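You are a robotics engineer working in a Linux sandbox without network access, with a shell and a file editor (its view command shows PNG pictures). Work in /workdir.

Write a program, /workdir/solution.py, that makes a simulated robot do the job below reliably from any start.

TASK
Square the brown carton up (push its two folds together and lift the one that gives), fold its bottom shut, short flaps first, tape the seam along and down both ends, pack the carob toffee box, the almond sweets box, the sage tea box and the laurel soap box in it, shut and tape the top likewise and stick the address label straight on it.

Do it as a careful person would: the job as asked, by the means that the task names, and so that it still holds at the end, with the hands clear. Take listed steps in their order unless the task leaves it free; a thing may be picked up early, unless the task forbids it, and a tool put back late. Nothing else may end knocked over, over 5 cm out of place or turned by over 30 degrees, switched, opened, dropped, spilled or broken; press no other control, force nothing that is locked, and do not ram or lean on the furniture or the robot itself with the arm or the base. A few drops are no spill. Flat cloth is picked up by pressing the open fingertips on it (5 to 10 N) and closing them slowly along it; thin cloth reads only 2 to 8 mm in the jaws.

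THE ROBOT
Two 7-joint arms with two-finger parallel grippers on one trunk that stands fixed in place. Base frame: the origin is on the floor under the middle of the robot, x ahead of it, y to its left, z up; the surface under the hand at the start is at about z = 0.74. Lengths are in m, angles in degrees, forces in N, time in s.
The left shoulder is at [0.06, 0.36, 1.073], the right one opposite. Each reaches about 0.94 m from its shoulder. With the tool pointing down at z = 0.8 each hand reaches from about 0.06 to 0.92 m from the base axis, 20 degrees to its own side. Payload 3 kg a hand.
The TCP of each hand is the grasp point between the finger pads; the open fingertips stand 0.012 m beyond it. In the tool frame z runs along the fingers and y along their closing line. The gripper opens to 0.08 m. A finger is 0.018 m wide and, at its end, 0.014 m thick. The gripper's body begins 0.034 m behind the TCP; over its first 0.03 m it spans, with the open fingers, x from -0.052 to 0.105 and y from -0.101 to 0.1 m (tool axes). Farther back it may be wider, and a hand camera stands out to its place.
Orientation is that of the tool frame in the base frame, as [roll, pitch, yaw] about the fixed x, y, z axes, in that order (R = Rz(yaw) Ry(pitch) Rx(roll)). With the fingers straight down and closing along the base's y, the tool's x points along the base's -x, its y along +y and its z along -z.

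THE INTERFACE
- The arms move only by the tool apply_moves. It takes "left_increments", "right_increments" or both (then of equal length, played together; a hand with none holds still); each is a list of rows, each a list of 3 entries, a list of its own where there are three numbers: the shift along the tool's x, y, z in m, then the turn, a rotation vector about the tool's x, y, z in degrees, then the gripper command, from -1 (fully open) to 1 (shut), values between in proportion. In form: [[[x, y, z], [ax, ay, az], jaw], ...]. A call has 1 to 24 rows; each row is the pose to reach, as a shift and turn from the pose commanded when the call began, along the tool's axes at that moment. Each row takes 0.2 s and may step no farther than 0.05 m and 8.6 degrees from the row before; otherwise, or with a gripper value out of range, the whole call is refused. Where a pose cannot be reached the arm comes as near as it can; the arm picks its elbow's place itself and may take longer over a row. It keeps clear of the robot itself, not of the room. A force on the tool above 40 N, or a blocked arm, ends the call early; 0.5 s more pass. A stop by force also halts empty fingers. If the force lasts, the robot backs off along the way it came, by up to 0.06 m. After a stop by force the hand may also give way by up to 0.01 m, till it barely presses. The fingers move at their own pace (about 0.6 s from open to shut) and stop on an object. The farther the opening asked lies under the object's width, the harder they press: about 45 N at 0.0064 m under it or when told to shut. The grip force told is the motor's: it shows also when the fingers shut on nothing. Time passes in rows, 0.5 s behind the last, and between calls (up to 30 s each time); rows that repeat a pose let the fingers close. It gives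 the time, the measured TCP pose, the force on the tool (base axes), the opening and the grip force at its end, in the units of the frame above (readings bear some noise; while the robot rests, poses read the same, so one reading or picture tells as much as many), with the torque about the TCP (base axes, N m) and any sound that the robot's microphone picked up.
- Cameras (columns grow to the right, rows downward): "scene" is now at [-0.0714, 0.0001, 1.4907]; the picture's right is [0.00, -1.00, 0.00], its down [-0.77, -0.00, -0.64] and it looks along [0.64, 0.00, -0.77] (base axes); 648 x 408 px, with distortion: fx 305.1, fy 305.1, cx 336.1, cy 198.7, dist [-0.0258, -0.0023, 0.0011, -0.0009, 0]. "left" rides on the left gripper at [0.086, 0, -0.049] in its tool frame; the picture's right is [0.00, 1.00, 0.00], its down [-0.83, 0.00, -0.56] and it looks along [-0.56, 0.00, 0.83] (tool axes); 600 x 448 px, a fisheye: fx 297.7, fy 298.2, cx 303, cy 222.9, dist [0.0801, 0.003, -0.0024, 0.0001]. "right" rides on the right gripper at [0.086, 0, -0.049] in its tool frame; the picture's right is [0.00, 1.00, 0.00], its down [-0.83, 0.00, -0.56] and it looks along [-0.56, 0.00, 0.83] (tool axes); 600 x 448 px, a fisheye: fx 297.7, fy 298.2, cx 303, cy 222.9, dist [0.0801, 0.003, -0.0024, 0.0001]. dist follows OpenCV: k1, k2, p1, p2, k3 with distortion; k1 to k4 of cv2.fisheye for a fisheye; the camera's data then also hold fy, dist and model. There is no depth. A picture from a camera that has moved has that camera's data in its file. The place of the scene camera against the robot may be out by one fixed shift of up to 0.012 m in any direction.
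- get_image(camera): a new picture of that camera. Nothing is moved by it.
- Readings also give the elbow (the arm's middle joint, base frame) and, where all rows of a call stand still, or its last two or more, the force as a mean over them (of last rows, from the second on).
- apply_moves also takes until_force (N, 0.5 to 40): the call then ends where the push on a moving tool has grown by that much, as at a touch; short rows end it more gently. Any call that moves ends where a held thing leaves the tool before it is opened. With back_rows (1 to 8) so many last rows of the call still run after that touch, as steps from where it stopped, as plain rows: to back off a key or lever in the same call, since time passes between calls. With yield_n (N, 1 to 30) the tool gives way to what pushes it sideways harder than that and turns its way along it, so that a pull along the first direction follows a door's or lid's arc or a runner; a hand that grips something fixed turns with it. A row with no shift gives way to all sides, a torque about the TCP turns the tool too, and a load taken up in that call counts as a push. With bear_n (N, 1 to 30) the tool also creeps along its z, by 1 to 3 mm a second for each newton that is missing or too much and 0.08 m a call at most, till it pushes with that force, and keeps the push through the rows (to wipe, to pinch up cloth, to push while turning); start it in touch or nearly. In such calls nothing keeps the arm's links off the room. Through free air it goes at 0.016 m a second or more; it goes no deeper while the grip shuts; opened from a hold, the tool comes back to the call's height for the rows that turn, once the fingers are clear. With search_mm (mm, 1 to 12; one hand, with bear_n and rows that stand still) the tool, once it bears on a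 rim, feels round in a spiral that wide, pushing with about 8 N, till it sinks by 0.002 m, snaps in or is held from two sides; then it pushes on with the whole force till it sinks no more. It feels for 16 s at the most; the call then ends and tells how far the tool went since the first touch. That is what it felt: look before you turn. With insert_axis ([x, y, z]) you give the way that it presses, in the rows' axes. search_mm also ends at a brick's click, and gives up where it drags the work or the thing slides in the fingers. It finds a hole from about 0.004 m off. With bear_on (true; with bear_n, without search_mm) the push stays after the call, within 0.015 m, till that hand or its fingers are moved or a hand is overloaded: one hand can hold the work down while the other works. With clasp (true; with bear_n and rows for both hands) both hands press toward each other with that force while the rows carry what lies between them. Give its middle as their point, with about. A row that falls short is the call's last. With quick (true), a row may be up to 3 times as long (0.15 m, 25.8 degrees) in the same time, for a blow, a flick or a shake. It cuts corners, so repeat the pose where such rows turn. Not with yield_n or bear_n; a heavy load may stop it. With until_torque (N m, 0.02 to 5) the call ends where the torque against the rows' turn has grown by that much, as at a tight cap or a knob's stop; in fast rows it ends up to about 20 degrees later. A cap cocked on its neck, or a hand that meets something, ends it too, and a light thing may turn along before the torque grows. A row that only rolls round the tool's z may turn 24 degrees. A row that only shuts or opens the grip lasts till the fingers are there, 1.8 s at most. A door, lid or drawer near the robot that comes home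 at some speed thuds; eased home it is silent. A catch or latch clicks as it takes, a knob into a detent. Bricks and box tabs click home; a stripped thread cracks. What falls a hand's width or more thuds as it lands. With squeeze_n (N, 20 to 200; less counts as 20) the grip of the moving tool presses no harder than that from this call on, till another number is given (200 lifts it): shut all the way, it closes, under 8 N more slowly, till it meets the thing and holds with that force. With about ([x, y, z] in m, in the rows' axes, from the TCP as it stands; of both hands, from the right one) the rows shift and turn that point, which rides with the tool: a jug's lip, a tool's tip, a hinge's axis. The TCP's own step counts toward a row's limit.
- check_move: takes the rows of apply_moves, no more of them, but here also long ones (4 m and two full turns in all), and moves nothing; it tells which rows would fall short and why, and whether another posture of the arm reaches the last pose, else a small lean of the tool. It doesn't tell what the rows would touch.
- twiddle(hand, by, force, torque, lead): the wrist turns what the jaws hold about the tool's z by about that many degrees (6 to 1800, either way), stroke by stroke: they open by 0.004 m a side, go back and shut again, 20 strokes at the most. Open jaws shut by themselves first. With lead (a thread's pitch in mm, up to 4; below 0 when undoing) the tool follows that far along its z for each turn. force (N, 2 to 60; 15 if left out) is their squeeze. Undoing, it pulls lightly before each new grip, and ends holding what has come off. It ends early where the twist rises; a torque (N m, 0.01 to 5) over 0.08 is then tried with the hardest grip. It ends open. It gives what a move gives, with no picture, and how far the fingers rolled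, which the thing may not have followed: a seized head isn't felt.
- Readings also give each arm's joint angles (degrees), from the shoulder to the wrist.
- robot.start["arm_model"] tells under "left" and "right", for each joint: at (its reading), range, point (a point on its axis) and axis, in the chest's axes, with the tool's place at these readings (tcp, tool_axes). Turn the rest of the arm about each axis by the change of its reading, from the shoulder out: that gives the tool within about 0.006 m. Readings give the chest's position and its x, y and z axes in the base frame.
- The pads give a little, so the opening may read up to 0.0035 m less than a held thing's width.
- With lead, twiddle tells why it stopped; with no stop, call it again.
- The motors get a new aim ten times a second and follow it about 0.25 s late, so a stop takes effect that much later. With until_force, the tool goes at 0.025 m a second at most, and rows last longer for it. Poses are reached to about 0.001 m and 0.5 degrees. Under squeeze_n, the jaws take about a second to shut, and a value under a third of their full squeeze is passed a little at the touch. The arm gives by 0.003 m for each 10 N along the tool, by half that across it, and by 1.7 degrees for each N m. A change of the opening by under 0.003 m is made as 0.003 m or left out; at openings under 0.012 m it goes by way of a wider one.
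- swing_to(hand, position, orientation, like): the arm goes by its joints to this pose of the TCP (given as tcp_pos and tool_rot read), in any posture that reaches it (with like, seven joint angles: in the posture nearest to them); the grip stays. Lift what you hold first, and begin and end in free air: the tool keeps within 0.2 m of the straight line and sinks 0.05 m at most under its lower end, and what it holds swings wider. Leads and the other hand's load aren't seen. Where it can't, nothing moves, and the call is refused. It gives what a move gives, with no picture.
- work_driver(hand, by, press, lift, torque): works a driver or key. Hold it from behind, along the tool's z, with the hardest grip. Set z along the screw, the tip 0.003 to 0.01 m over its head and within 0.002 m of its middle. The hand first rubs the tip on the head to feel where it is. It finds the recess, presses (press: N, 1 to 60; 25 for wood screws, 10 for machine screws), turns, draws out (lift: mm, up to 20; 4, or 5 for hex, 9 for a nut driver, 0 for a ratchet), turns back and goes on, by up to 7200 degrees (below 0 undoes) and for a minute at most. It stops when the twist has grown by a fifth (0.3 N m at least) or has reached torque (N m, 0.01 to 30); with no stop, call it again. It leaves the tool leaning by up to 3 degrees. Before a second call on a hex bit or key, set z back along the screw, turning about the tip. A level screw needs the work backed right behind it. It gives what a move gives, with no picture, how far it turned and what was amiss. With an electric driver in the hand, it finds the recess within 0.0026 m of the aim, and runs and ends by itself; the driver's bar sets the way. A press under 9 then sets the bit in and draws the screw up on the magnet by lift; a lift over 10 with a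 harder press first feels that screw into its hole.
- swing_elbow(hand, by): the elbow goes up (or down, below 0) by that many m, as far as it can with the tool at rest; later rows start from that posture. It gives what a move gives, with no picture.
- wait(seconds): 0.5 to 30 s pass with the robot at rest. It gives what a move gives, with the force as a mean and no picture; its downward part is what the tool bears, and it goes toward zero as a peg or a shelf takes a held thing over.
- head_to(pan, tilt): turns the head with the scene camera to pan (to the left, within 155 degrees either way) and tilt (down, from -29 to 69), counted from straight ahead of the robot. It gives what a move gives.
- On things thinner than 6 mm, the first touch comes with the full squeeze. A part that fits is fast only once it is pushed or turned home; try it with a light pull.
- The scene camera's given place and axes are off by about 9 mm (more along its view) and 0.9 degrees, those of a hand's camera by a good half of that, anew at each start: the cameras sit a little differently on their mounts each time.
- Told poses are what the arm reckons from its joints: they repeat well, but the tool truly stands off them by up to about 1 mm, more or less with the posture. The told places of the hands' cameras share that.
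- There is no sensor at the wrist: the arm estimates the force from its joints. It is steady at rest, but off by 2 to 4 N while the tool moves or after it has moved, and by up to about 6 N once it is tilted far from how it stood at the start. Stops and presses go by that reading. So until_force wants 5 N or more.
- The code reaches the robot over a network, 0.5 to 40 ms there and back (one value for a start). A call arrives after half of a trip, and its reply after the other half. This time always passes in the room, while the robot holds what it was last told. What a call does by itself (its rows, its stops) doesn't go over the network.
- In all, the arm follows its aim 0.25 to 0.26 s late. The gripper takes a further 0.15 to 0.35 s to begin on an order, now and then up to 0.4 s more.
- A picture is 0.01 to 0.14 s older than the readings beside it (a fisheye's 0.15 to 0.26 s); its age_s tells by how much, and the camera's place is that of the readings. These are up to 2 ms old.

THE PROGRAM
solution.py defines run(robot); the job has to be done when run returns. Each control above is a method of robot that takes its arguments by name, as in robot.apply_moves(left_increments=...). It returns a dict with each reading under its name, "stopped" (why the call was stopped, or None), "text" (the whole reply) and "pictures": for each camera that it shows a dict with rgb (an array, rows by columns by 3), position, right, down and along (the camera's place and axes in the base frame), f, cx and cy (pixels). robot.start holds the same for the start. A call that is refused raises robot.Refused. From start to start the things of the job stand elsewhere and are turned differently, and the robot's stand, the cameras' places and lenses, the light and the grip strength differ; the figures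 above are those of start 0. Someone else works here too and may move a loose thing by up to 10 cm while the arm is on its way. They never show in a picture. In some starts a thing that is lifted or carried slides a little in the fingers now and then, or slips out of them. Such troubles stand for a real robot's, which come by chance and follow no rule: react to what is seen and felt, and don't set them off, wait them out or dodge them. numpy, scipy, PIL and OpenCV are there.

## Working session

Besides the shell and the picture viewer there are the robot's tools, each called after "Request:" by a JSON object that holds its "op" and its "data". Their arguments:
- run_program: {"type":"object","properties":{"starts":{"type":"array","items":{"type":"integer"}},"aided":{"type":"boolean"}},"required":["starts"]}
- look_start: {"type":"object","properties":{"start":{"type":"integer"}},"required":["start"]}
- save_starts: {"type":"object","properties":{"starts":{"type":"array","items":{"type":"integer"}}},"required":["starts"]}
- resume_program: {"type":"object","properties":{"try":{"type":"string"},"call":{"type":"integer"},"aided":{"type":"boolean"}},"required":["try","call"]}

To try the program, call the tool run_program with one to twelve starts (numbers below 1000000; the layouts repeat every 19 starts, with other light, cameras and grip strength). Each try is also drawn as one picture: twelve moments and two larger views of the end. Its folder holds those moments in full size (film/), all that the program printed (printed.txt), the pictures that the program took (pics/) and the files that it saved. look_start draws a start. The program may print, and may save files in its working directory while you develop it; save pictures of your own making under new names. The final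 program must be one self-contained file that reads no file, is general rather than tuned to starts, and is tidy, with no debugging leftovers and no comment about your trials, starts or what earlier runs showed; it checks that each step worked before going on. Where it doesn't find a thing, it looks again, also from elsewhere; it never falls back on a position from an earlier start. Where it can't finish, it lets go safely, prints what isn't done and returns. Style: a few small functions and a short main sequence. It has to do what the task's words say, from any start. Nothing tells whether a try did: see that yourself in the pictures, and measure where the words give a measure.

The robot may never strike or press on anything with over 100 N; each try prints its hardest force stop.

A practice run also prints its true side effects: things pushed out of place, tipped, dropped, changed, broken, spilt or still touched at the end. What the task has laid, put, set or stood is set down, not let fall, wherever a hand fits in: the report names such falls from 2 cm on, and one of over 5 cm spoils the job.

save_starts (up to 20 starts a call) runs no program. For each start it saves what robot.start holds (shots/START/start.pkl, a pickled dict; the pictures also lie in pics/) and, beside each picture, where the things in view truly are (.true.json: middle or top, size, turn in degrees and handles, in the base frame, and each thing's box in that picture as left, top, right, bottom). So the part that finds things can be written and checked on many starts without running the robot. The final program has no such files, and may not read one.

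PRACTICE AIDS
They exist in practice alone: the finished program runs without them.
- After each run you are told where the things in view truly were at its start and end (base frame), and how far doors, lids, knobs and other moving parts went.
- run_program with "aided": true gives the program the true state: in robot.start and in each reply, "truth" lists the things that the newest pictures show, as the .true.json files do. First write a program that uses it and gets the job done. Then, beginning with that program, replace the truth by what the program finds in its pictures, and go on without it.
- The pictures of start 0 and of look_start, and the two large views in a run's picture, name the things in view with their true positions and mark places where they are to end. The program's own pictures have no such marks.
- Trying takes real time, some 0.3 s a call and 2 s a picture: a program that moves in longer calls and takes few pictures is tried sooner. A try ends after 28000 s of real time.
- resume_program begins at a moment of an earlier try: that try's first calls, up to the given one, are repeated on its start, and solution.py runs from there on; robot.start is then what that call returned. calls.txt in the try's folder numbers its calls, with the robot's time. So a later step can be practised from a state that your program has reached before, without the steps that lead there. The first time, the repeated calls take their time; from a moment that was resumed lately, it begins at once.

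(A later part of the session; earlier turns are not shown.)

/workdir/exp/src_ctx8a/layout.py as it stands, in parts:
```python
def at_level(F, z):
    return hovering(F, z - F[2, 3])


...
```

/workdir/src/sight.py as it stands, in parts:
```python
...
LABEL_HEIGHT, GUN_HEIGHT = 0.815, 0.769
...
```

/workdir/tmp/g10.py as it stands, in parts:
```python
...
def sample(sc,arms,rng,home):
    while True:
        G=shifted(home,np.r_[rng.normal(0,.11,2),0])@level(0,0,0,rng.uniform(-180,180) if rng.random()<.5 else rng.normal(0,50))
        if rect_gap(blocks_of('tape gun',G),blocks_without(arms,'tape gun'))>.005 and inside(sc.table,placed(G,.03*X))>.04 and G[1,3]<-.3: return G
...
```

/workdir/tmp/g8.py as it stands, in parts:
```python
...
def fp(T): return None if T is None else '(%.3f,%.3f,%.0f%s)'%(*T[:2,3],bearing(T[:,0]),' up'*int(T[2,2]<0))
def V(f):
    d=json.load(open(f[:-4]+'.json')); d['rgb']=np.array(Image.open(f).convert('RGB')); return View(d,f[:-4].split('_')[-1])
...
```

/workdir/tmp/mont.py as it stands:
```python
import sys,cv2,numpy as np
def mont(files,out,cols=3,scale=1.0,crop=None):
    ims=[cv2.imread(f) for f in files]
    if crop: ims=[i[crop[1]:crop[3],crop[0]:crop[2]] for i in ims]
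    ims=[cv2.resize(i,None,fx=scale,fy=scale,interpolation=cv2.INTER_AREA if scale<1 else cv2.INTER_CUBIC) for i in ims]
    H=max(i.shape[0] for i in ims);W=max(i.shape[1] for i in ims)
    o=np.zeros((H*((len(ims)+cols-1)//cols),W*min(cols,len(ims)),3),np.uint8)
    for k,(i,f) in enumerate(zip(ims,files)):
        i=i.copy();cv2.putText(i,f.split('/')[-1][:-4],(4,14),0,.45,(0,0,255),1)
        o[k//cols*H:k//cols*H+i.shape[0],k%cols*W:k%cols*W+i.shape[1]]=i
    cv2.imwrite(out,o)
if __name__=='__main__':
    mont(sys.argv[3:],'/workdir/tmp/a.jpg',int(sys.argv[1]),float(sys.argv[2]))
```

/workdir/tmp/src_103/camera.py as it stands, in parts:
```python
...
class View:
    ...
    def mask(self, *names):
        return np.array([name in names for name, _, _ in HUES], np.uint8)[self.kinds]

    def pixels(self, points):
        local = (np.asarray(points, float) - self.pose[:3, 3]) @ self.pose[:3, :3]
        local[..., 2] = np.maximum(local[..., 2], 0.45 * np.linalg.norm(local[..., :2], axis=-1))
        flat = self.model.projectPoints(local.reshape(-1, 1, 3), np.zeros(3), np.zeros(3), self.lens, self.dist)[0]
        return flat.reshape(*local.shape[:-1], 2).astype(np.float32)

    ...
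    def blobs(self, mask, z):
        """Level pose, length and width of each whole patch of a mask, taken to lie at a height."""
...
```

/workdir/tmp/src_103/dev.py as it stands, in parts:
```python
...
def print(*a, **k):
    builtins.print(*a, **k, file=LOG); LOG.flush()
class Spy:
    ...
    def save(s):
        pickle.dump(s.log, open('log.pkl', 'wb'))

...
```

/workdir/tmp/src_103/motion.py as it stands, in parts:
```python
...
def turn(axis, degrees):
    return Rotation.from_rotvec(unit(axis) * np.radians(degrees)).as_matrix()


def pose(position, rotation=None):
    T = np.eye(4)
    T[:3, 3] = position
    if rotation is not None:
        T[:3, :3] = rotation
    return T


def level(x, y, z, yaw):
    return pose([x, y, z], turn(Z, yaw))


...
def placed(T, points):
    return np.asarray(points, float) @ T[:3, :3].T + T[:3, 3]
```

```bash
cd /workdir && cat src/camera.py && cat tmp/g9.py tmp/g8.py && ls runs/104_start89/pics | grep png | tr '\n' ' '
```

```text
CAMERAS = (*HANDS, "scene")
HUES = [("table", 0, 0), ("grey", 0.15, 0.08), ("grey", 0.07, 0.2), ("grey", 0.2, -0.04), ("card", 0.36, -0.2), ("orange", 0.54, -0.62),
        ("red", 1.1, 0.02), ("red", 0.8, 0.03), ("carob toffee box", 0.57, -0.28), ("almond sweets box", 0.75, 0.25),
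        ("laurel soap box", -0.27, 0.42), ("sage tea box", -0.1, -0.45)]


def nudge(values):
    return pose(values[:3], Rotation.from_rotvec(values[3:]).as_matrix())


class View:
    """A picture with its camera; colours are told by how they differ from the table's green."""

    def __init__(self, shot, camera, mount=np.eye(4)):
        axes = np.column_stack([shot["right"], shot["down"], shot["along"]])
        self.camera = camera
        self.told = pose(shot["position"], Rotation.from_matrix(axes).as_matrix())
        self.pose = self.told @ mount
        self.lens = np.array([[shot["f"], 0, shot["cx"]], [0, shot.get("fy", shot["f"]), shot["cy"]], [0, 0, 1]], float)
        self.dist = np.array(shot.get("dist", [0] * 5), float)
        self.model = cv2.fisheye if shot.get("model") == "fisheye" else cv2
        self.rgb = cv2.GaussianBlur(np.asarray(shot["rgb"], np.float32), (0, 0), 0.6)
        logs = np.log(self.rgb + 8)
        hue = logs[..., ::2] - logs[..., 1:2]
        green = (hue.sum(-1) < -0.15) & (hue[..., 0] < 0.04) & (hue[..., 1] < 0.06)
        self.green = np.median(logs[green], 0) if green.any() else logs.mean((0, 1))
        self.light = (logs - self.green).min(-1)
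        hue = hue - (self.green[::2] - self.green[1])
        self.kinds = np.argmin([np.hypot(hue[..., 0] - r, hue[..., 1] - b) for _, r, b in HUES], 0)
        self.card = self.outline(hue)

    def mask(self, *names):
        return np.array([name in names for name, _, _ in HUES], np.uint8)[self.kinds]

    def pixels(self, points):
        local = (np.asarray(points, float) - self.pose[:3, 3]) @ self.pose[:3, :3]
        local[..., 2] = np.maximum(local[..., 2], 0.45 * np.linalg.norm(local[..., :2], axis=-1))
        flat = self.model.projectPoints(local.reshape(-1, 1, 3), np.zeros(3), np.zeros(3), self.lens, self.dist)[0]
        return flat.reshape(*local.shape[:-1], 2).astype(np.float32)

    def rays(self, pixels):
        """Directions of pixels in the camera's axes."""
        flat = self.model.undistortPoints(np.asarray(pixels, float).reshape(-1, 1, 2), self.lens, self.dist).reshape(-1, 2)
        rays = np.column_stack([flat, np.ones(len(flat))])
        return rays / np.linalg.norm(rays, axis=1, keepdims=True)

    def at_height(self, rays, z):
        """Where rays meet a level plane."""
        rays, eye = rays @ self.pose[:3, :3].T, self.pose[:3, 3]
        return eye + rays * ((z - eye[2]) / np.minimum(rays[:, 2:], -0.05))

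    def sample(self, image, points):
        """Values of an image at points of the base frame; 0 where they are out of view."""
        px = np.atleast_3d(self.pixels(points).T).T
        return cv2.remap(image, px, None, cv2.INTER_NEAREST).reshape(np.shape(points)[:-1])

    def outline(self, hue):
        """Rays, finer than a pixel, along which the table meets card."""
        table = cv2.medianBlur(self.mask("table"), 3)
        rows, columns = np.nonzero(table > cv2.erode(table, np.ones((3, 3))))
        soft = cv2.GaussianBlur(table.astype(np.float32), (0, 0), 2)
        normal = np.column_stack([g[rows, columns] for g in np.gradient(soft)[::-1]])
        normal /= np.linalg.norm(normal, axis=1, keepdims=True) + 1e-9
        px = (np.column_stack([columns, rows])[:, None] + np.linspace(-5, 3, 17)[:, None] * normal[:, None]).astype(np.float32)[:30000]
        others = np.exp(self.green + [[0.36, 0, -0.2], [0.15, 0, 0.08]]) - 8
        across = np.cross(*others).astype(np.float32)
        profile = cv2.remap(self.rgb @ across / (across @ (np.exp(self.green) - 8)), px, None, cv2.INTER_LINEAR)[:, 4:]
        level = profile[:, -2:].mean(1, keepdims=True)
        within = cv2.remap(hue, px[:, :4], None, cv2.INTER_LINEAR).mean(1)
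        good = (np.hypot(*(within - [0.31, -0.15]).T) < 0.108) & (level[:, 0] > 0.4) & (profile[:, 0] < 0.3 * level[:, 0])
        share = np.clip(profile / np.maximum(level, 0.1), -0.2, 1.2).sum(1, keepdims=True)
        found = (px[:, -1] + normal[:30000] * (0.25 - 0.5 * share))[good]
        return self.rays(found[::1 + len(found) // 400]) if len(found) else np.zeros((0, 3))

    def blobs(self, mask, z):
        """Level pose, length and width of each whole patch of a mask, taken to lie at a height."""
        found = []
        for rim in cv2.findContours(mask, cv2.RETR_EXTERNAL, cv2.CHAIN_APPROX_NONE)[0]:
            if len(rim) < 20 or rim.min() < 2 or (rim.max(0) > np.array(mask.shape[::-1]) - 3).any():
                continue
            m = cv2.moments(cv2.convexHull((self.at_height(self.rays(rim), z)[:, :2] * 1000).astype(np.float32)))
            if m["m00"] > 200:
                spreads, axes = np.linalg.eigh(np.array([[m["mu20"], m["mu11"]], [m["mu11"], m["mu02"]]]) / m["m00"])
                middle = np.array([m["m10"], m["m01"]]) / m["m00"] / 1000
                found.append((level(*middle, z, bearing(axes[:, 1])), *(0.004 * np.sqrt(np.abs(spreads[::-1])))))
        return found


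def silhouette_misses(solids, eye, rays):
    """By how many pixels each ray passes outside a set of convex solids."""
    rays, misses = rays @ eye[:3, :3].T, []
    for corners in solids - eye[:3, 3]:
        flat = corners[:, :2] / np.maximum(-corners[:, 2:], 0.01)
        ring = corners[cv2.convexHull(flat.astype(np.float32), returnPoints=False)[:, 0]]
        normals = np.cross(ring, np.roll(ring, -1, 0))
        misses.append((rays @ (normals / np.linalg.norm(normals, axis=1, keepdims=True)).T).max(1))
    return 300 * np.min(misses, 0)


def fit(misses, guess, spread, scales=(12, 3, 1)):
    """Values near a guess that make most misses small."""
    values = np.array(guess, float)
    for scale in scales:
        for _ in range(5):
            now = misses(values)
            slopes = np.column_stack([(misses(values + 0.01 * s) - now) / 0.01 for s in np.diag(spread)])
            weighted = slopes.T / (scale ** 2 + now ** 2) / 4
            values -= spread * np.linalg.solve(weighted @ slopes + np.eye(len(values)), weighted @ now + (values - guess) / spread)
    return values


ON_FLAPS, ON_END, ON_BOTTOM = 0.862, 0.844, 0.7875
BOTTOM_RIM, TOP_RIM = ON_FLAPS + HIGH / 2, ON_BOTTOM + HIGH / 2
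CORNERS = np.array([[i, j, k] for i in (0, 1) for j in (0, 1) for k in (0, 1)])


def panels(T, square, upper=(0, 0, 0, 0), lower=0):
    """Corners of the carton's walls and flaps, about the middle of its tube; flaps count from the side -y on, leftward."""
    sides = np.array([0.2 * X, 0.15 * turn(Z, square) @ X])
    start, solids = -sides.sum(0) / 2, []
    for k, side in enumerate([*sides, *-sides]):
        along, half = unit(side), 0.0455 - 0.004 * (k % 2)
        out = np.array([along[1], -along[0], 0])
        solids.append(start - 0.001 * along - half * Z + CORNERS @ [side + 0.002 * along, CARD * out, 2 * half * Z])
        for up, angle in ((Z, np.radians(upper[k])), (-Z, np.radians(lower))):
            way, face = up * np.cos(angle) - out * np.sin(angle), out * np.cos(angle) + up * np.sin(angle)
            solids.append(start + 0.002 * along + half * up + CORNERS @ [side - 0.004 * along, CARD * face, (FLAP + 0.0015) * way])
        start = start + side
    return np.array(solids) @ T[:3, :3].T + T[:3, 3]


def lying(x, y, yaw, square):
    """The carton's panels while it lies on a long wall, whose middle and heading are given."""
    middle = 0.075 * np.array([np.cos(np.radians(square)), 0, np.sin(np.radians(square))])
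    return panels(level(x, y, TABLE + CARD, yaw) @ pose(middle, turn(X, 90)), square)


def standing(z, lower, x, y, yaw, square, *upper):
    """The carton's panels while its middle is at a height and its lower flaps are at an angle."""
    return panels(level(x, y, z, yaw), square, upper, lower)


def on_end(x, y, yaw):
    return panels(level(x, y, ON_END, yaw) @ pose([0, 0, 0], turn(Y, -90)), 90, (90,) * 4)
exec(open('/workdir/tmp/g8.py').read().split("if __name__")[0])
def fq(T): return T is not None and fp(T)+'%.0f'%T[2,2]
for d,lo in (('104_start89',66),):
    fs=[f for f in sorted(glob.glob(f'runs/{d}/pics/*.png')) if int(f.split('/')[-1].split('_')[0])>lo][:14]
    print(d,[(f.split('/')[-1][:5],fq(find_gun(V(f)))) for f in fs],flush=True)
n=0; bad=[]
for d in sorted(glob.glob('runs/103_start*'))+sorted(glob.glob('runs/097_start*')):
    for f in sorted(glob.glob(d+'/pics/*.png')):
        if 'left' in f: continue
        n+=1; G=find_gun(V(f))
        if G is not None and abs(G[2,2])<.5: bad.append((f[5:8]+f[14:16]+f[21:28],fq(G)))
print(n,len(bad),bad[:30])
import sys,json,glob
from PIL import Image
for _p in 'motion reach arms strokes camera sight layout'.split(): exec(compile(open(f'/workdir/src/{_p}.py').read(),_p+'.py','exec'))
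np.set_printoptions(precision=3,suppress=True,linewidth=180)
def fp(T): return None if T is None else '(%.3f,%.3f,%.0f%s)'%(*T[:2,3],bearing(T[:,0]),' up'*int(T[2,2]<0))
def V(f):
    d=json.load(open(f[:-4]+'.json')); d['rgb']=np.array(Image.open(f).convert('RGB')); return View(d,f[:-4].split('_')[-1])
if __name__=='__main__':
  for f in sys.argv[1:]:
    v=V(f); print(f[-14:],v.pose[:3,3],fp(find_gun(v)),[(fp(T),round(a,3),round(b,3)) for T,a,b in v.blobs(v.mask('red'),GUN_HEIGHT+.008) if T[1,3]<-.3 and T[0,3]<1.1])
000_left.png 000_right.png 000_scene.png 008_scene.png 009_scene.png 012_left.png 016_left.png 019_left.png 023_left.png 027_left.png 034_right.png 037_right.png 041_right.png 044_right.png 048_right.png 057_scene.png 060_right.png 068_right.png 071_right.png 080_scene.png 089_scene.png 093_scene.png 096_scene.png 099_scene.png 102_scene.png 105_left.png 109_left.png 112_right.png 116_right.png 119_right.png 129_scene.png 133_scene.png 136_scene.png 139_scene.png 142_scene.png 145_left.png 148_left.png 152_right.png 155_right.png 159_right.png 168_scene.png 172_scene.png 175_scene.png 178_scene.png 181_scene.png 184_left.png 187_left.png 191_right.png 194_right.png 197_right.png 206_scene.png 210_scene.png 213_scene.png 216_scene.png 219_scene.png 222_left.png 225_left.png 228_right.png 232_right.png 235_right.png 244_scene.png 248_scene.png 251_scene.png 254_scene.png 257_scene.png 260_left.png 263_left.png 266_right.png 269_right.png 273_right.png 281_scene.png 285_scene.png 288_scene.png 291_scene.png 294_scene.png 297_left.png 300_left.png 303_right.png 306_right.png 310_right.png 318_scene.png 322_scene.png 325_scene.png 328_scene.png 331_scene.png 336_left.png 339_left.png 342_right.png 345_right.png 349_right.png 
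```

```bash
cd /workdir && cat src/job.py
```

```text
BOTTOM_UP, TOP_UP = partial(standing, ON_FLAPS, 0), partial(standing, ON_BOTTOM, 90)
UPRIGHT, SPLAYED, CREASED = (90, 0, 0, 0, 0), (90, -48, 0, -48, 0), (90, -46, 30, -46, 30)
HALF_SHUT, FOLDED, SHUT = (90, -46, 55, -46, 55), (90, 44, 86, 44, 86), (90, 90, 90, 90, 90)


def set_down(scene, steps, jaw, height, force):
    """Lowers what a hand holds till it stands, and lets go of it."""
    arms, hand = scene.arms, scene.holder
    check(arms.width(hand) > 0.012, f"the {scene.held} has slipped out of the hand")
    arms.play(steps[:-1])
    arms.glide(hand, CREEP, steps[-1][hand], until_force=force)
    scene.hold()
    arms.play(releasing(hand, arms.aimed[hand], jaw, height))
    arms.settle()


def put_on_table(scene):
    """Puts the held box or tape gun at its place."""
    name, hand = scene.held, scene.holder
    scene.places[name] = scene.homes[name]
    grips = box_grips(scene.places[name]) if name in BOXES else [scene.places[name] @ GRIP]
    courses = [lowering(hand, hovering(grip, -0.001), CARRY) for grip in grips]
    set_down(scene, courses[scene.arms.ready(*courses)], 0.078 if name in BOXES else 0.05, 0.9, 10)
    scene.find(name, scene.view(hand))


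def let_go(scene):
    """After a mishap the hands back off and put down what they still hold."""
    scene.arms.back_off(scene.holder)
    if scene.held in scene.homes and scene.arms.width(scene.holder) < 0.012:
        scene.hold()
    if scene.held in scene.homes:
        put_on_table(scene)
    scene.arms.withdraw()


def insist(step, scene, *given):
    """Makes a step, and makes it again after a mishap."""
    for tries in range(7):
        try:
            if tries:
                let_go(scene)
            return step(scene, *given)
        except (Failed, ArithmeticError, LookupError, ValueError, cv2.error) as trouble:
            print(trouble)
    raise GivenUp


def finish(scene):
    try:
        insist(let_go, scene)
    except GivenUp:
        print("The hands could not be cleared.")


def nudge_box(scene, name, push):
    arms = scene.arms
    hands = [hand for steps in nudges(arms, name, scene.places[name], push) for hand in starts(steps)]

    def courses():
        return [nudging(hand, scene.places[name], BOXES[name], *push) for hand in hands]

    chosen = scene.at_thing(name, courses, *BOXES)
    arms.play(courses()[chosen])
    arms.settle()
    scene.find(name, scene.view(hands[chosen]))


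def clear_around(scene, name):
    """Parks the free boxes around one that cannot be pushed free; tells whether there were any."""
    arms, around = scene.arms, np.array([[*scene.places[name][:3, 3], 0.13]])
    near = [box for box in loose_boxes(scene) if clearance(around, arms.blocks[box]) < 0 < freedom(arms, box, scene.places[box])]
    for box in near:
        park_box(scene, box, np.vstack([scene.needed, around]))
    return bool(near)


def free_box(scene, name):
    """Makes what room can be made for a hand to take a box: by pushing that, or by moving the open carton or other boxes away."""
    arms = scene.arms
    if name not in arms.blocks:
        scene.find(name)
    for _ in range(5):
        B = scene.places[name]
        if freedom(arms, name, B) > 0:
            return
        arms.withdraw()
        beside = grip_room(arms.blocks["carton"], B) if scene.shape is TOP_UP else 1
        if beside > 0.008 and (push := choose_nudge(arms, scene.table, name, B)):
            nudge_box(scene, name, push)
        elif beside < 0.1:
            slide_carton(scene, choose_aside(arms, scene.table, scene.carton, B, 0.11 if beside > 0.008 else 0.015))
        elif not clear_around(scene, name):
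            return


def take_box(scene, name, goal):
    """Picks a box up with a hand that can bring it to a goal, if possible without a change of posture."""
    def picking(hand, k):
        grip = box_grips(scene.places[name])[k]
        return grasping(hand, grip, 0.078) + lifting(hand, grip, CARRY)

    def easy(ways):
        return [(hand, k, rest) for hand, k, rest in ways
                if hand in handy(arms, scene.places[name]) and arms.plan(picking(hand, k) + rest, [name, "carton"])[0] > 0]

    arms = scene.arms
    ways = easy([(hand, k, lowering(hand, goal, CARRY)) for hand in HANDS for k in (0, 1)])
    if not ways:
        arms.withdraw()
        ways = [(hand, k, []) for hand in HANDS if arms.plan(lowering(hand, goal, CARRY), [name, "carton"], -0.1)[0] > 0 for k in (0, 1)]
        ways = easy(ways) or ways
    check(ways, f"no hand can bring the {name} to its place")
    hand, k, _ = ways[scene.at_thing(name, lambda: [picking(hand, k) + rest for hand, k, rest in ways])]
    arms.play(picking(hand, k)[:-2], squeeze_n=20)
    check(abs(arms.width(hand) - BOXES[name][1]) < 0.006, f"the {name} is not in the hand")
    scene.hold(name, hand)
    scene.homes[name] = scene.places[name]
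    arms.play(picking(hand, k)[-2:])


def park_box(scene, name, needed):
    for _ in range(3):
        free_box(scene, name)
        if leeway(name, scene.places[name], needed, scene.bench) > 0.012:
            return
        scene.arms.withdraw()
        spot = choose_parking(scene.arms, scene.table, name, handy(scene.arms, scene.places[name]) or HANDS, needed, scene.bench)
        take_box(scene, name, box_grips(spot)[1])
        scene.homes[name] = spot
        put_on_table(scene)
    raise Failed(f"the {name} stays in the way")


def loose_boxes(scene):
    """The boxes on the table, the easiest to take first."""
    return sorted(set(BOXES) & set(scene.arms.blocks), key=lambda name: -freedom(scene.arms, name, scene.places[name]))


def clear_boxes(scene, steps):
    """Parks the boxes that stand where the carton or the hands are to go."""
    needed = np.vstack([scene.needed, low_down(swept(steps)) - [0, 0, 0, 0.008]])
    for name in loose_boxes(scene):
        if clearance(needed, scene.arms.blocks[name]) < 0.012:
            insist(park_box, scene, name, needed)


def ready_boxes(scene):
    """While the carton is still flat, each box gets a place from which it can be packed."""
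    for name in loose_boxes(scene):
        insist(park_box, scene, name, scene.needed)


def work(scene, courses, *states, goal=None, play=Arms.play):
    """Goes through one of some courses on the carton, then looks whether it is in one of the states that this leads to or as it was."""
    clear_boxes(scene, courses()[0])
    steps = scene.at_carton(courses)
    before = scene.shape, scene.angles
    scene.expect(scene.carton, before, *states)
    play(scene.arms, steps)
    scene.arms.settle()
    scene.expect(scene.carton if goal is None else goal, *states, before)
    scene.look()


def look_around(scene):
    scene.survey()
    scene.calibrate()
    scene.survey()


def choose_places(scene):
    """The weaker the jaws, the farther the tape gun has to lean over to press on the last wall without prying them open."""
    arms = scene.arms
    arms.play(way("right", EASY, arms.aimed["right"], jaw=0), squeeze_n=200)
    arms.settle()
    lean = np.interp(arms.reading["right_gripper_force"], [16, 22], [78, 56])
    scene.bench, scene.lean = choose_bench(arms, scene.table, scene.places, lean)


def lay_out(scene):
    """Makes room, and drags the flat carton to where both hands can work on it."""
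    arms = scene.arms
    goal, route = choose_opening(arms, scene.table, scene.carton, scene.bench), []
    for _ in range(7):
        if len(route) < 2 or not close(scene.carton, route[0], 0.03, 10):
            route = [scene.carton] if close(scene.carton, goal, 0.012, 4) else choose_route(arms, scene.table, scene.carton, goal)
            scene.needed = needed_room(route, scene.bench)
        if len(route) == 1:
            return
        route = route[1:]
        work(scene, lambda: drags(scene.carton, route[0]), (lying, [2]), goal=route[0])
    raise Failed("the carton does not follow the hands")


def roll(arms, steps):
    """Rolls the carton over, with the hands as much closer together as it takes to feel a firm hold."""
    def squeeze():
        return (arms.force("right") - arms.force("left")) @ line / 2

    line = unit(steps[3]["right"][:3, 3] - steps[3]["left"][:3, 3])
    arms.play(steps[:3])
    rest = squeeze()
    arms.play(steps[3:4])
    closer = np.clip((13 + rest - squeeze()) / 4000, 0, 0.004) * line
    arms.play([{**step, "left": shifted(step["left"], closer), "right": shifted(step["right"], -closer)} for step in steps[3:]])


def rim(scene):
    return at_level(scene.carton, BOTTOM_RIM if scene.shape is BOTTOM_UP else TOP_RIM)


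def slide_carton(scene, goal):
    """Slides the open carton to a place and pulls it square."""
    for _ in range(4):
        if close(scene.carton, goal, 0.012, 4) and abs(scene.angles[0] - 90) < 5:
            return
        work(scene, lambda: [both(carrying, rim(scene), at_level(goal, rim(scene)[2, 3]), scene.angles[0])],
             (scene.shape, (90, *scene.angles[1:])), goal=goal, play=partial(Arms.play, squeeze_n=20))
    raise Failed("the carton does not follow the hands")


def shove(scene, goal):
    """Slides the carton to a place once its flaps are folded."""
    height = rim(scene)[2, 3] - 0.012
    work(scene, lambda: [both(shoving, at_level(scene.carton, height), at_level(goal, height))], (scene.shape, scene.angles), goal=goal, play=roll)


def shove_back(scene):
    for _ in range(3):
        if not close(scene.carton, scene.bench, 0.025, 8):
            shove(scene, scene.bench)


def square_up(scene):
    """Opens the flat carton into a tube and stands that bottom up."""
    def stroke():
        angle = scene.angles[0]
        if angle < 15:
            return lambda: [opening(scene.carton)], [(lying, [24]), (lying, [50])], Arms.play
        if angle < 63:
            return lambda: [overbending(scene.carton, scene.angles[0])], [(lying, [76]), (lying, [50])], Arms.play
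        return lambda: standing_up(scene.carton, scene.angles[0]), [(BOTTOM_UP, UPRIGHT)], roll

    for _ in range(7):
        if scene.shape is BOTTOM_UP:
            return slide_carton(scene, scene.bench)
        courses, states, play = stroke()
        if any(scene.arms.plan(steps, ("carton", *BOXES), -0.1)[0] > 0 for steps in courses()):
            work(scene, courses, *states, play=play)
        else:
            scene.arms.withdraw()
            lay_out(scene)
    raise Failed("the carton does not stay square")


def turn_over(scene):
    for _ in range(5):
        if scene.shape is TOP_UP:
            return slide_carton(scene, scene.bench)
        quarter = int(scene.shape is on_end)
        state, goal = [((on_end, ()), scene.bench @ pose(-0.035 * X)), ((TOP_UP, UPRIGHT), scene.bench)][quarter]
        work(scene, lambda: turning_over(scene.carton, scene.bench, quarter), state, goal=goal, play=roll)
    raise Failed("the carton does not turn over")


def splay(scene):
    work(scene, lambda: [both(splaying, rim(scene))], (scene.shape, SPLAYED))
    check(max(scene.angles[1::2]) < -30, "the long flaps do not stay out of the way")


def fold_short_flaps(scene):
    if scene.shape is BOTTOM_UP:
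        work(scene, lambda: [both(creasing, rim(scene))], (scene.shape, CREASED))
    work(scene, lambda: [both(short_folding, rim(scene), 0.014 if scene.shape is BOTTOM_UP else 0.003)], (scene.shape, HALF_SHUT))
    check(min(scene.angles[2::2]) > 35 and abs(scene.angles[0] - 90) < 8, "the short flaps do not stay folded")


def fold_long_flaps(scene):
    work(scene, lambda: [long_folding(rim(scene), 96 if scene.shape is BOTTOM_UP else 91)], (scene.shape, FOLDED))
    check(min(scene.angles[1::2]) > 25, "the long flaps do not stay folded")


class Strip:
    """Leads the tape gun over the carton and feels with its roller where the walls and the top really are."""

    def __init__(self, arms, C, lean):
        self.arms, self.C, self.lean, self.grip, self.rest = arms, C, lean, GRIP, None

    def play(self, *stages):
        for stage in stages:
            self.arms.play(taping(self.C, self.lean, self.grip)[stage])

    def roller(self):
        return placed(self.arms.aimed["right"] @ np.linalg.inv(self.grip), ROLLER)

    def senses(self):
        return np.r_[self.arms.force("right") / 1.5, np.array(self.arms.reading["right_torque"]) / 0.12, self.arms.width("right")]

    def push(self, normal):
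        """The push on the roller, from force and torque; weak jaws that give way to it count as more of it."""
        normal, change = self.C[:3, :3] @ normal, self.senses() - self.rest
        each = np.r_[normal / 1.5, np.cross(self.roller() - self.arms.aimed["right"][:3, 3], normal) / 0.12]
        return change[:6] @ each / (each @ each) + 4000 * change[6]

    def feel(self, step, done, place):
        """Steps on till something is felt, and takes the roller to be at a place along that way then."""
        for _ in range(20):
            if done():
                axis = np.abs(unit(step))
                self.C = self.C @ pose(axis * (placed(np.linalg.inv(self.C), self.roller()) - place))
                return
            self.arms.play(way("right", CREEP, shifted(self.arms.aimed["right"], self.C[:3, :3] @ step)))
        raise Failed("the tape gun does not meet the carton")

    def press(self, normal, stage):
        """Presses the roller on an end and rolls along that, then presses harder till tape is heard to come off the roll."""
        self.rest = self.senses()
        self.feel(-0.002 * normal, lambda: self.push(normal) > 6.5, 0.11 * normal)
        self.arms.heard = ""
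        self.play(stage)
        if "rip" not in self.arms.heard:
            self.feel(-0.002 * normal, lambda: "rip" in self.arms.heard or self.push(normal) > 12, 0.11 * normal)
        return "rip" in self.arms.heard

    def lay(self):
        height = self.C[2, 3]
        self.play("near", "before")
        check(self.press(-X, "up"), "the tape does not stick")
        self.play("rim")
        self.feel(0.004 * Z, lambda: self.push(-X) < 3.5, 0.008)
        self.play("onto")
        self.feel(0.003 * Z, lambda: self.push(-X) < 4.5, 0.021)
        self.rest = self.senses()
        self.feel(-0.0015 * Z, lambda: self.push(Z) > 6, 0.0115)
        longer = self.C[2, 3] - height
        self.C, self.grip = hovering(self.C, -longer), pose(-longer * X) @ self.grip
        self.play("start", "along", "over")
        down = self.press(X, "down")
        self.play("cut", "away")
        check(down, "the tape does not go down the end")

    def leave(self):
        """Takes the gun off the carton, outward first if it is beside that."""
        s, _, h = placed(np.linalg.inv(self.C), self.roller())
        out = shifted(self.arms.aimed["right"], 0.03 * np.sign(s) * (abs(s) > LONG) * self.C[:3, 0])
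        if h < 0.08:
            self.arms.glide("right", SLOW, out, hovering(out, 0.1 - h))


def right_gun(scene):
    """Lays a tape gun that has fallen on its edge or its other side the right way up."""
    def look(hands):
        scene.find("tape gun", scene.view("right"))
        check(close(scene.places["tape gun"], G, 0.1, 45), "the tape gun does not lie as it seemed to")

    arms = scene.arms
    for _ in range(5):
        G = scene.places["tape gun"]
        if G[2, 2] > 0.5:
            return
        arms.withdraw()
        remedy = choose_remedy(arms, scene.table, G)
        scene.approach(lambda: [remedy(scene.places["tape gun"])], ["tape gun"], look)
        steps = remedy(scene.places["tape gun"])
        arms.blocks.pop("tape gun")
        arms.play(steps[:5], squeeze_n=20)
        check(0.018 < arms.width("right") < 0.026, "the tape gun is not in the hand")
        arms.play(steps[5:])
        arms.settle()
        scene.find("tape gun", scene.view("right"))
    raise Failed("the tape gun lies the wrong way up")


def take_gun(scene):
    arms = scene.arms
    if "tape gun" not in arms.blocks:
        scene.find("tape gun")
    right_gun(scene)
    scene.at_thing("tape gun", lambda: [taking_gun(scene.places["tape gun"])])
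    steps = taking_gun(scene.places["tape gun"])
    arms.play(steps[:-2], squeeze_n=200)
    check(0.018 < arms.width("right") < 0.026, "the tape gun is not in the hand")
    scene.hold("tape gun", "right", handle_distances(scene.view("right")))
    scene.homes.setdefault("tape gun", scene.places["tape gun"])
    arms.play(steps[-2:])
    scene.look_at_grip()


def tape(scene):
    shove_back(scene)
    take_gun(scene)
    scene.at_carton(lambda: [sum(taping(rim(scene), scene.lean).values(), [])])
    strip = Strip(scene.arms, rim(scene), scene.lean)
    try:
        strip.lay()
    finally:
        strip.leave()
    scene.expect(scene.carton, (scene.shape, SHUT), (scene.shape, FOLDED))
    scene.arms.settle()
    scene.look()
    scene.seek("tape on the seam", partial(find_strip, C=rim(scene)), scene.view("scene"))
    scene.expect(scene.carton, (scene.shape, SHUT))


def return_gun(scene):
    if not scene.held:
        scene.find("tape gun")
        if close(scene.places["tape gun"], scene.homes["tape gun"], 0.045, 25):
            return
        take_gun(scene)
    put_on_table(scene)


def stow_gun(scene):
    """The tape gun is not needed again, so the job goes on even if it cannot be put back."""
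    try:
        insist(return_gun, scene)
    except GivenUp:
        print("Not done: return gun")
        let_go(scene)


def pack_box(scene, name, end, under):
    def course():
        goal = at_level(scene.carton, max(0.8, TABLE + 0.01 + under + BOXES[name][2])) @ pose([end * 0.043, 0, 0], aim(-Z, -end * X))
        return lowering(scene.holder or "left", goal, CARRY)

    if name not in scene.arms.blocks:
        scene.find(name)
    if (np.abs(placed(np.linalg.inv(scene.carton), scene.places[name][:3, 3])[:2]) < [LONG, WIDE]).all():
        return scene.arms.blocks.pop(name)
    free_box(scene, name)
    take_box(scene, name, course()[-1]["left"])
    set_down(scene, scene.at_carton(lambda: [course()]), 0.062, CARRY, 25)


def pack(scene):
    scene.arms.withdraw()
    scene.needed, stacks = scene.needed[:0], {1: 0, -1: 0}
    for name, end in zip(BOXES, (1, 1, -1, -1)):
        insist(pack_box, scene, name, end, stacks[end])
        stacks[end] += BOXES[name][2]


def recentre(scene):
    if not close(scene.carton, scene.bench, 0.025, 8):
        slide_carton(scene, scene.bench)


def take_label(scene):
    arms = scene.arms
    grips = label_grips(arms, scene.carton, 0.02)
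    if not grips:
        shove(scene, scene.bench @ level(0, 0, 0, 6))
        grips = label_grips(arms, scene.carton, 0.005)
    check(grips, "the hands cannot bring the label to the carton")
    grip = grips[scene.at_thing("label", lambda: [peeling(scene.places["label"], grip) for grip in grips])]
    arms.play(peeling(scene.places["label"], grip), squeeze_n=20)
    scene.hold("address label", "left", grip)


def stick_label(scene):
    if not scene.held:
        take_label(scene)
    scene.arms.play(scene.at_carton(lambda: [sticking(F, scene.grip) for F in label_spots(scene.carton)]))
    scene.hold()
    scene.arms.settle()


def inspect_label(scene):
    def stuck(view):
        return next((L for L in (match_label(view, F) for F in label_spots(scene.carton)) if L is not None), None)

    scene.look()
    check(gap(scene.seek("label", stuck, scene.view("right")), scene.carton)[1] < 6, "the label does not sit straight on the carton")


STEPS = [look_around, choose_places, lay_out, ready_boxes, square_up, splay, fold_short_flaps, fold_long_flaps, tape, return_gun,
         turn_over, splay, pack, recentre, fold_short_flaps, fold_long_flaps, tape, stow_gun, stick_label, inspect_label]
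```

```bash
cd /workdir && export OMP_NUM_THREADS=1; P=runs/104_start89/pics; python3 tmp/g8.py $P/068_right.png $P/071_right.png $P/080_scene.png $P/089_scene.png $P/093_scene.png $P/096_scene.png $P/105_left.png $P/109_left.png $P/112_right.png $P/116_right.png $P/119_right.png; python3 tmp/mont.py 3 0.8 $P/068_right.png $P/071_right.png $P/080_scene.png $P/089_scene.png $P/105_left.png $P/112_right.png
```

```text
/068_right.png [ 0.445 -0.569  0.813] None []
/071_right.png [ 0.445 -0.569  1.01 ] None []
/080_scene.png [-0.083 -0.057  1.5  ] None [('(0.483,-0.325,-165)', np.float64(0.154), np.float64(0.047)), ('(0.548,-2.054,149)', np.float64(0.076), np.float64(0.023))]
/089_scene.png [-0.074 -0.008  1.488] None [('(0.493,-0.334,-166)', np.float64(0.156), np.float64(0.05))]
/093_scene.png [-0.074 -0.008  1.488] None [('(0.492,-0.335,-166)', np.float64(0.158), np.float64(0.049))]
/096_scene.png [-0.077  0.032  1.491] None [('(0.500,-0.339,-167)', np.float64(0.156), np.float64(0.051)), ('(0.662,-0.308,-172)', np.float64(0.069), np.float64(0.019))]
s/105_left.png [0.334 0.15  1.149] (0.577,-0.300,10) [('(0.643,-0.331,-176)', np.float64(0.07), np.float64(0.038)), ('(0.485,-0.316,-170)', np.float64(0.129), np.float64(0.058))]
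s/109_left.png [0.534 0.2   1.148] None []
/112_right.png [ 0.364 -0.202  1.15 ] None [('(0.492,-0.325,-165)', np.float64(0.143), np.float64(0.044))]
/116_right.png [ 0.366 -0.499  1.15 ] None [('(0.637,-0.308,-156)', np.float64(0.086), np.float64(0.011)), ('(0.498,-0.332,-157)', np.float64(0.154), np.float64(0.048))]
/119_right.png [ 0.415 -0.75   1.15 ] None [('(0.500,-0.339,-153)', np.float64(0.155), np.float64(0.058))]
```

View /workdir/tmp/a.jpg

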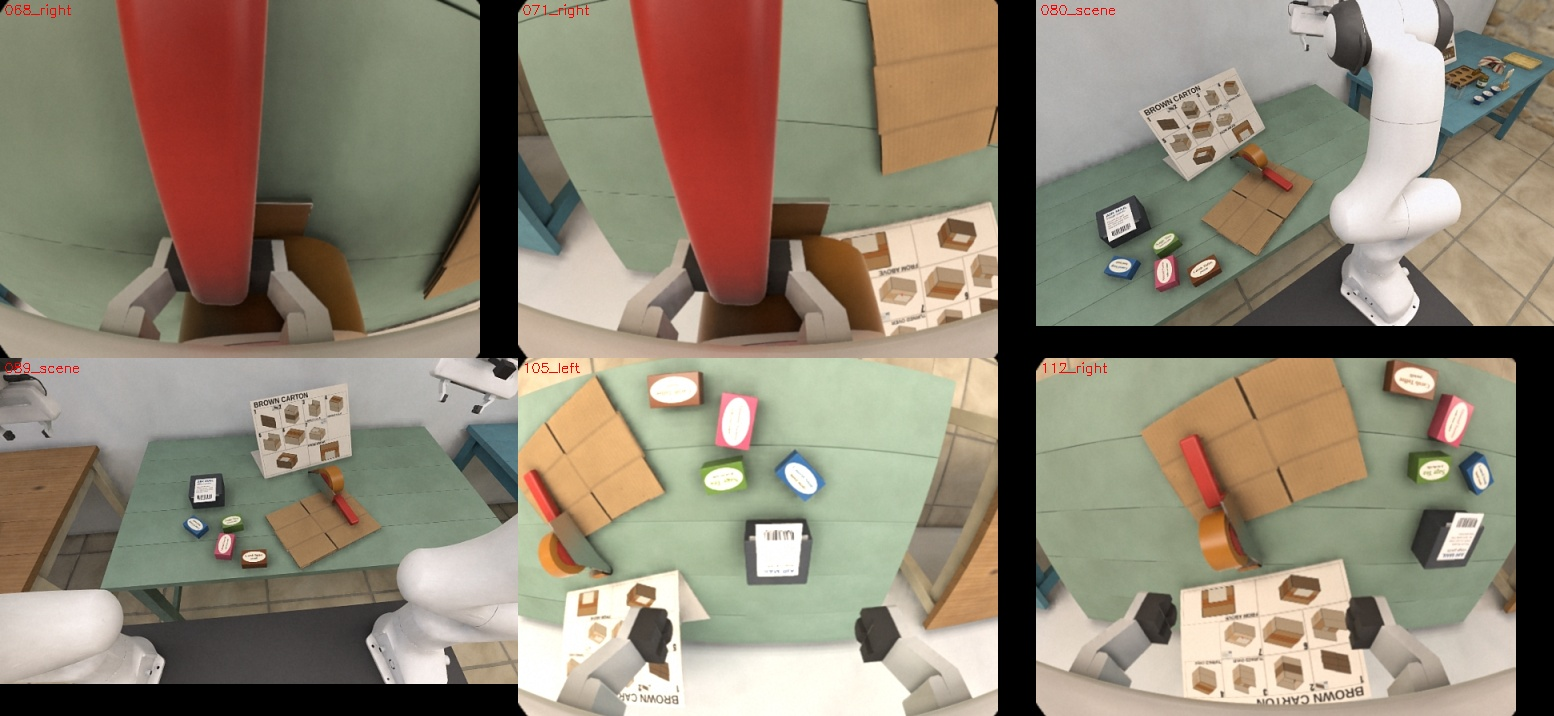

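```bash
cd /workdir && export OMP_NUM_THREADS=1; cat > tmp/g11.py <<'E'
exec(open('/workdir/tmp/g8.py').read().split("if __name__")[0])
ims=[]
for f in sys.argv[1:]:
    view=V(f); im=np.array(Image.open(f).convert('RGB'))
    m=view.mask('orange')>0; im[m]=(im[m]*.5+[0,127,127]).astype(np.uint8)
    roll = np.array([[0.037, 0.009, 0] + 0.044 * turn(Z, a)[:, 0] for a in range(40, 141, 10)])
    lines = [at_level(handle, GUN_HEIGHT) @ level(0, 0, 0, yaw) @ pose((0.149 - 0.433 * a) * X)
             for handle, a, b in view.blobs(view.mask("red"), GUN_HEIGHT + 0.008) if max(0.06, 1.9 * b) < a < 0.165 for yaw in (0, 180)]
    for G in [F @ pose(0.015 * Z, turn(X, 90)) for F in lines]:
        print(f[-14:],fp(G),view.sample(view.mask('orange'),placed(G,roll)).mean())
        for p in view.pixels(placed(G,roll)): cv2.circle(im,tuple(int(v) for v in p),1,(0,0,255),-1)
    c=view.pixels(np.array([[.57,-.3,.78]]))[0].astype(int); im=np.pad(im,((110,110),(110,110),(0,0)))[c[1]:c[1]+220,c[0]:c[0]+220]
    ims.append(cv2.resize(im,(440,440),interpolation=cv2.INTER_NEAREST))
Image.fromarray(np.vstack([np.hstack(ims[:3]),np.hstack(ims[3:6])])).save('tmp/a.jpg')
E
P=runs/104_start89/pics; python3 tmp/g11.py $P/080_scene.png $P/089_scene.png $P/105_left.png $P/112_right.png $P/116_right.png $P/119_right.png; grep -n "def toppling" -A40 src/strokes.py; grep -n "def choose_bed" -A50 src/layout.py
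```

```text
/080_scene.png (0.403,-0.346,-165) 0.0
/080_scene.png (0.562,-0.304,15) 0.7272727272727273
/080_scene.png (0.523,-0.306,-170) 0.0
/080_scene.png (0.761,-0.262,10) 0.0
/080_scene.png (0.449,-1.995,149) 0.0
/080_scene.png (0.648,-2.114,-31) 0.0
/089_scene.png (0.414,-0.354,-166) 0.0
/089_scene.png (0.571,-0.314,14) 0.7272727272727273
/089_scene.png (0.533,-0.321,-170) 0.0
/089_scene.png (0.773,-0.277,10) 0.0
s/105_left.png (0.393,-0.333,-170) 0.0
s/105_left.png (0.577,-0.300,10) 1.0
/112_right.png (0.515,-0.308,-168) 0.0
/112_right.png (0.747,-0.257,12) 0.0
/112_right.png (0.408,-0.348,-165) 0.0
/112_right.png (0.576,-0.302,15) 0.7272727272727273
/116_right.png (0.535,-0.354,-156) 0.0
/116_right.png (0.739,-0.262,24) 0.0
/116_right.png (0.422,-0.364,-157) 0.0
/116_right.png (0.574,-0.300,23) 0.7272727272727273
/119_right.png (0.701,-0.212,50) 0.0
/119_right.png (0.572,-0.364,-130) 0.5454545454545454
/119_right.png (0.427,-0.377,-153) 0.0
/119_right.png (0.573,-0.302,27) 0.7272727272727273
214:def toppling(G, side):
215-    """The right fingers push over the tape gun that stands on its edge."""
216-    def tips(out, height):
217-        return at_level(pose(placed(G, [0.037, 0, side * out]), aim(-Z, -G[:3, 0])), TABLE + TIP + height)
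218-
219-    return (way("right", FAST, tips(0, 0.27), jaw=0.022) + way("right", EASY, tips(0.075, 0.14))
220-            + way("right", 0.005, tips(0.075, 0.082), tips(-0.02, 0.082), wary=True) + way("right", EASY, tips(-0.02, 0.22)))
221-
222-
223-def sliding(G, goal, side):
224-    """The right hand takes the upturned tape gun by its handle and slides it over the table."""
225-    track = [F @ pose([-0.05, -0.017, -0.005], aim(Z, side * X)) for F in [G, *leg(G, goal, 4)]]
226-    return (way("right", FAST, hovering(track[0], 0.22), jaw=0.06) + grasping("right", track[0], 0.06)
227-            + way("right", SLOW, *(hovering(T, 0.002) for T in track)) + releasing("right", track[-1], 0.06, 1.0))
228-
229-
230-def on_nose(G, rise):
231-    """The tape gun with its handle raised from where it lies."""
232-    return G @ turned(np.eye(4), [0.15, 0, -0.029], Y, rise)
233-
234-
235-def righting(G, goal):
236-    """The right hand lifts the upturned tape gun by the end of its handle, which swivels between the fingers,
237-    turns it round, stands it on its nose and lays it down the right way up."""
238-    def grip(swivel, along=-0.13):
239-        return pose([along, -0.017, 0], turn(Y, -swivel) @ aim(-Z, X))
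240-
241-    taken, leaned = hovering(G @ grip(180, -0.121), -0.006), on_nose(goal, 65) @ grip(120)
242-    up, hanging = at_level(taken, 1.07), at_level(shifted(leaned, 0.06 * goal[:3, 0]), 1.07)
243-    yaw = (bearing(goal[:, 0]) - bearing(G[:, 0]) + 90) % 360 - 270
244-    across = [pose(blend(up, hanging, share)[:3, 3], turn(Z, share * yaw) @ up[:3, :3]) for share in (0.33, 0.67, 1)]
245-    down = [on_nose(goal, rise) @ grip(swivel) for rise, swivel in ((57, 108), (45, 90), (30, 70), (15, 50), (1, 30))]
246-    return (way("right", FAST, shifted(taken, 0.04 * G[:3, 0] + 0.22 * Z), jaw=0.06) + grasping("right", taken, 0.06) + way("right", SLOW, up)
247-            + way("right", EASY, *across, hanging, hovering(hanging, -0.03)) + way("right", 0.006, leaned, *down) + releasing("right", down[-1], 0.06, 0.95))
248-
249-
250-def gunning(C, grip, pace, *places):
251-    """Steps with the gun's roller at places (along the seam, above it, forward lean of the handle)."""
252-    spins = [turn(Y, lean) @ np.column_stack([-Z, -X, Y]) for _, _, lean in places]
253-    return way("right", pace, *(C @ pose([s, 0, h] - R @ ROLLER, R) @ grip for (s, h, _), R in zip(places, spins)))
254-
288:def choose_bed(arms, table, G):
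289-    """The way, if there is one, to lay the upturned tape gun the right way up where it can be taken again."""
290-    others = blocks_without(arms, "tape gun")
291-    body = np.vstack([moved(GUN_BALLS, on_nose(np.eye(4), rise)) for rise in range(0, 121, 20)])
292-
293-    def worth(goal):
294-        hanging = np.array([[*T[:2, 3], 0.85, 0.05] for T in leg(G @ pose(-0.12 * X), goal @ pose(0.1 * X), 6)])
295-        room = min(0.08, clearance(moved(body, goal), others)) + min(0.08, clearance(hanging, others))
296-        borne = min(0.1, *(inside(table, point) for point in placed(goal, GUN_BALLS[:, :3])))
297-        return room + borne + 0.05 * ease(arms, "right", goal) - 0.02 * gap(goal, G)[0] - 2e-4 * abs(bearing(goal[:, 0]) - 65)
298-
299-    goals = [level(x, y, GUN_HEIGHT, yaw) for x in np.arange(0.35, 0.76, 0.05) for y in np.arange(-0.8, -0.34, 0.05) for yaw in (-150, -120, 40, 65, 90, 120, 180)]
300-    goal = first_workable(goals, worth, lambda goal: all(arms.plan(steps, ["tape gun"], 0.2)[0] > 0 for steps in (righting(G, goal), taking_gun(goal))))
301-    return None if goal is None else partial(righting, goal=goal)
302-
303-
304-def choose_slide(arms, table, G):
305-    """The way to slide the upturned tape gun to where there is more room for turning it over."""
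306-    others = blocks_without(arms, "tape gun")
307-
308-    def worth(option):
309-        goal = option[0]
310-        passing = min(clearance(moved(GUN_BALLS, F), others) for F in leg(G, goal, 6))
311-        borne = min(0.1, *(inside(table, point) for point in placed(goal, GUN_BALLS[:, :3])))
312-        room = min(0.12, clearance(moved(GUN_BALLS, goal), others))
313-        return 3 * min(0.01, passing) + room + borne + 0.1 * ease(arms, "right", goal @ pose(-0.1 * X)) - 3e-4 * abs(bearing(goal[:, 0]) - 60)
314-
315-    options = [(level(x, y, GUN_HEIGHT, yaw) @ pose([0, 0, 0], turn(X, 180)), side)
316-               for x in (0.45, 0.55, 0.65) for y in (-0.75, -0.65, -0.55) for yaw in range(0, 211, 35) for side in (1, -1)]
317-    goal, side = first_workable(options, worth, lambda option: arms.plan(sliding(G, *option), ["tape gun"])[0] > 0, "turn the tape gun over")
318-    return partial(sliding, goal=goal, side=side)
319-
320-
321-def choose_remedy(arms, table, G):
322-    """The next stroke, as a function of its pose, toward laying a fallen tape gun the right way up."""
323-    if G[2, 2] < -0.5:
324-        return choose_bed(arms, table, G) or choose_slide(arms, table, G)
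325-    return partial(toppling, side=first_workable((1, -1), float, lambda side: arms.plan(toppling(G, side), ["tape gun"])[0] > 0, "push the tape gun over"))
```

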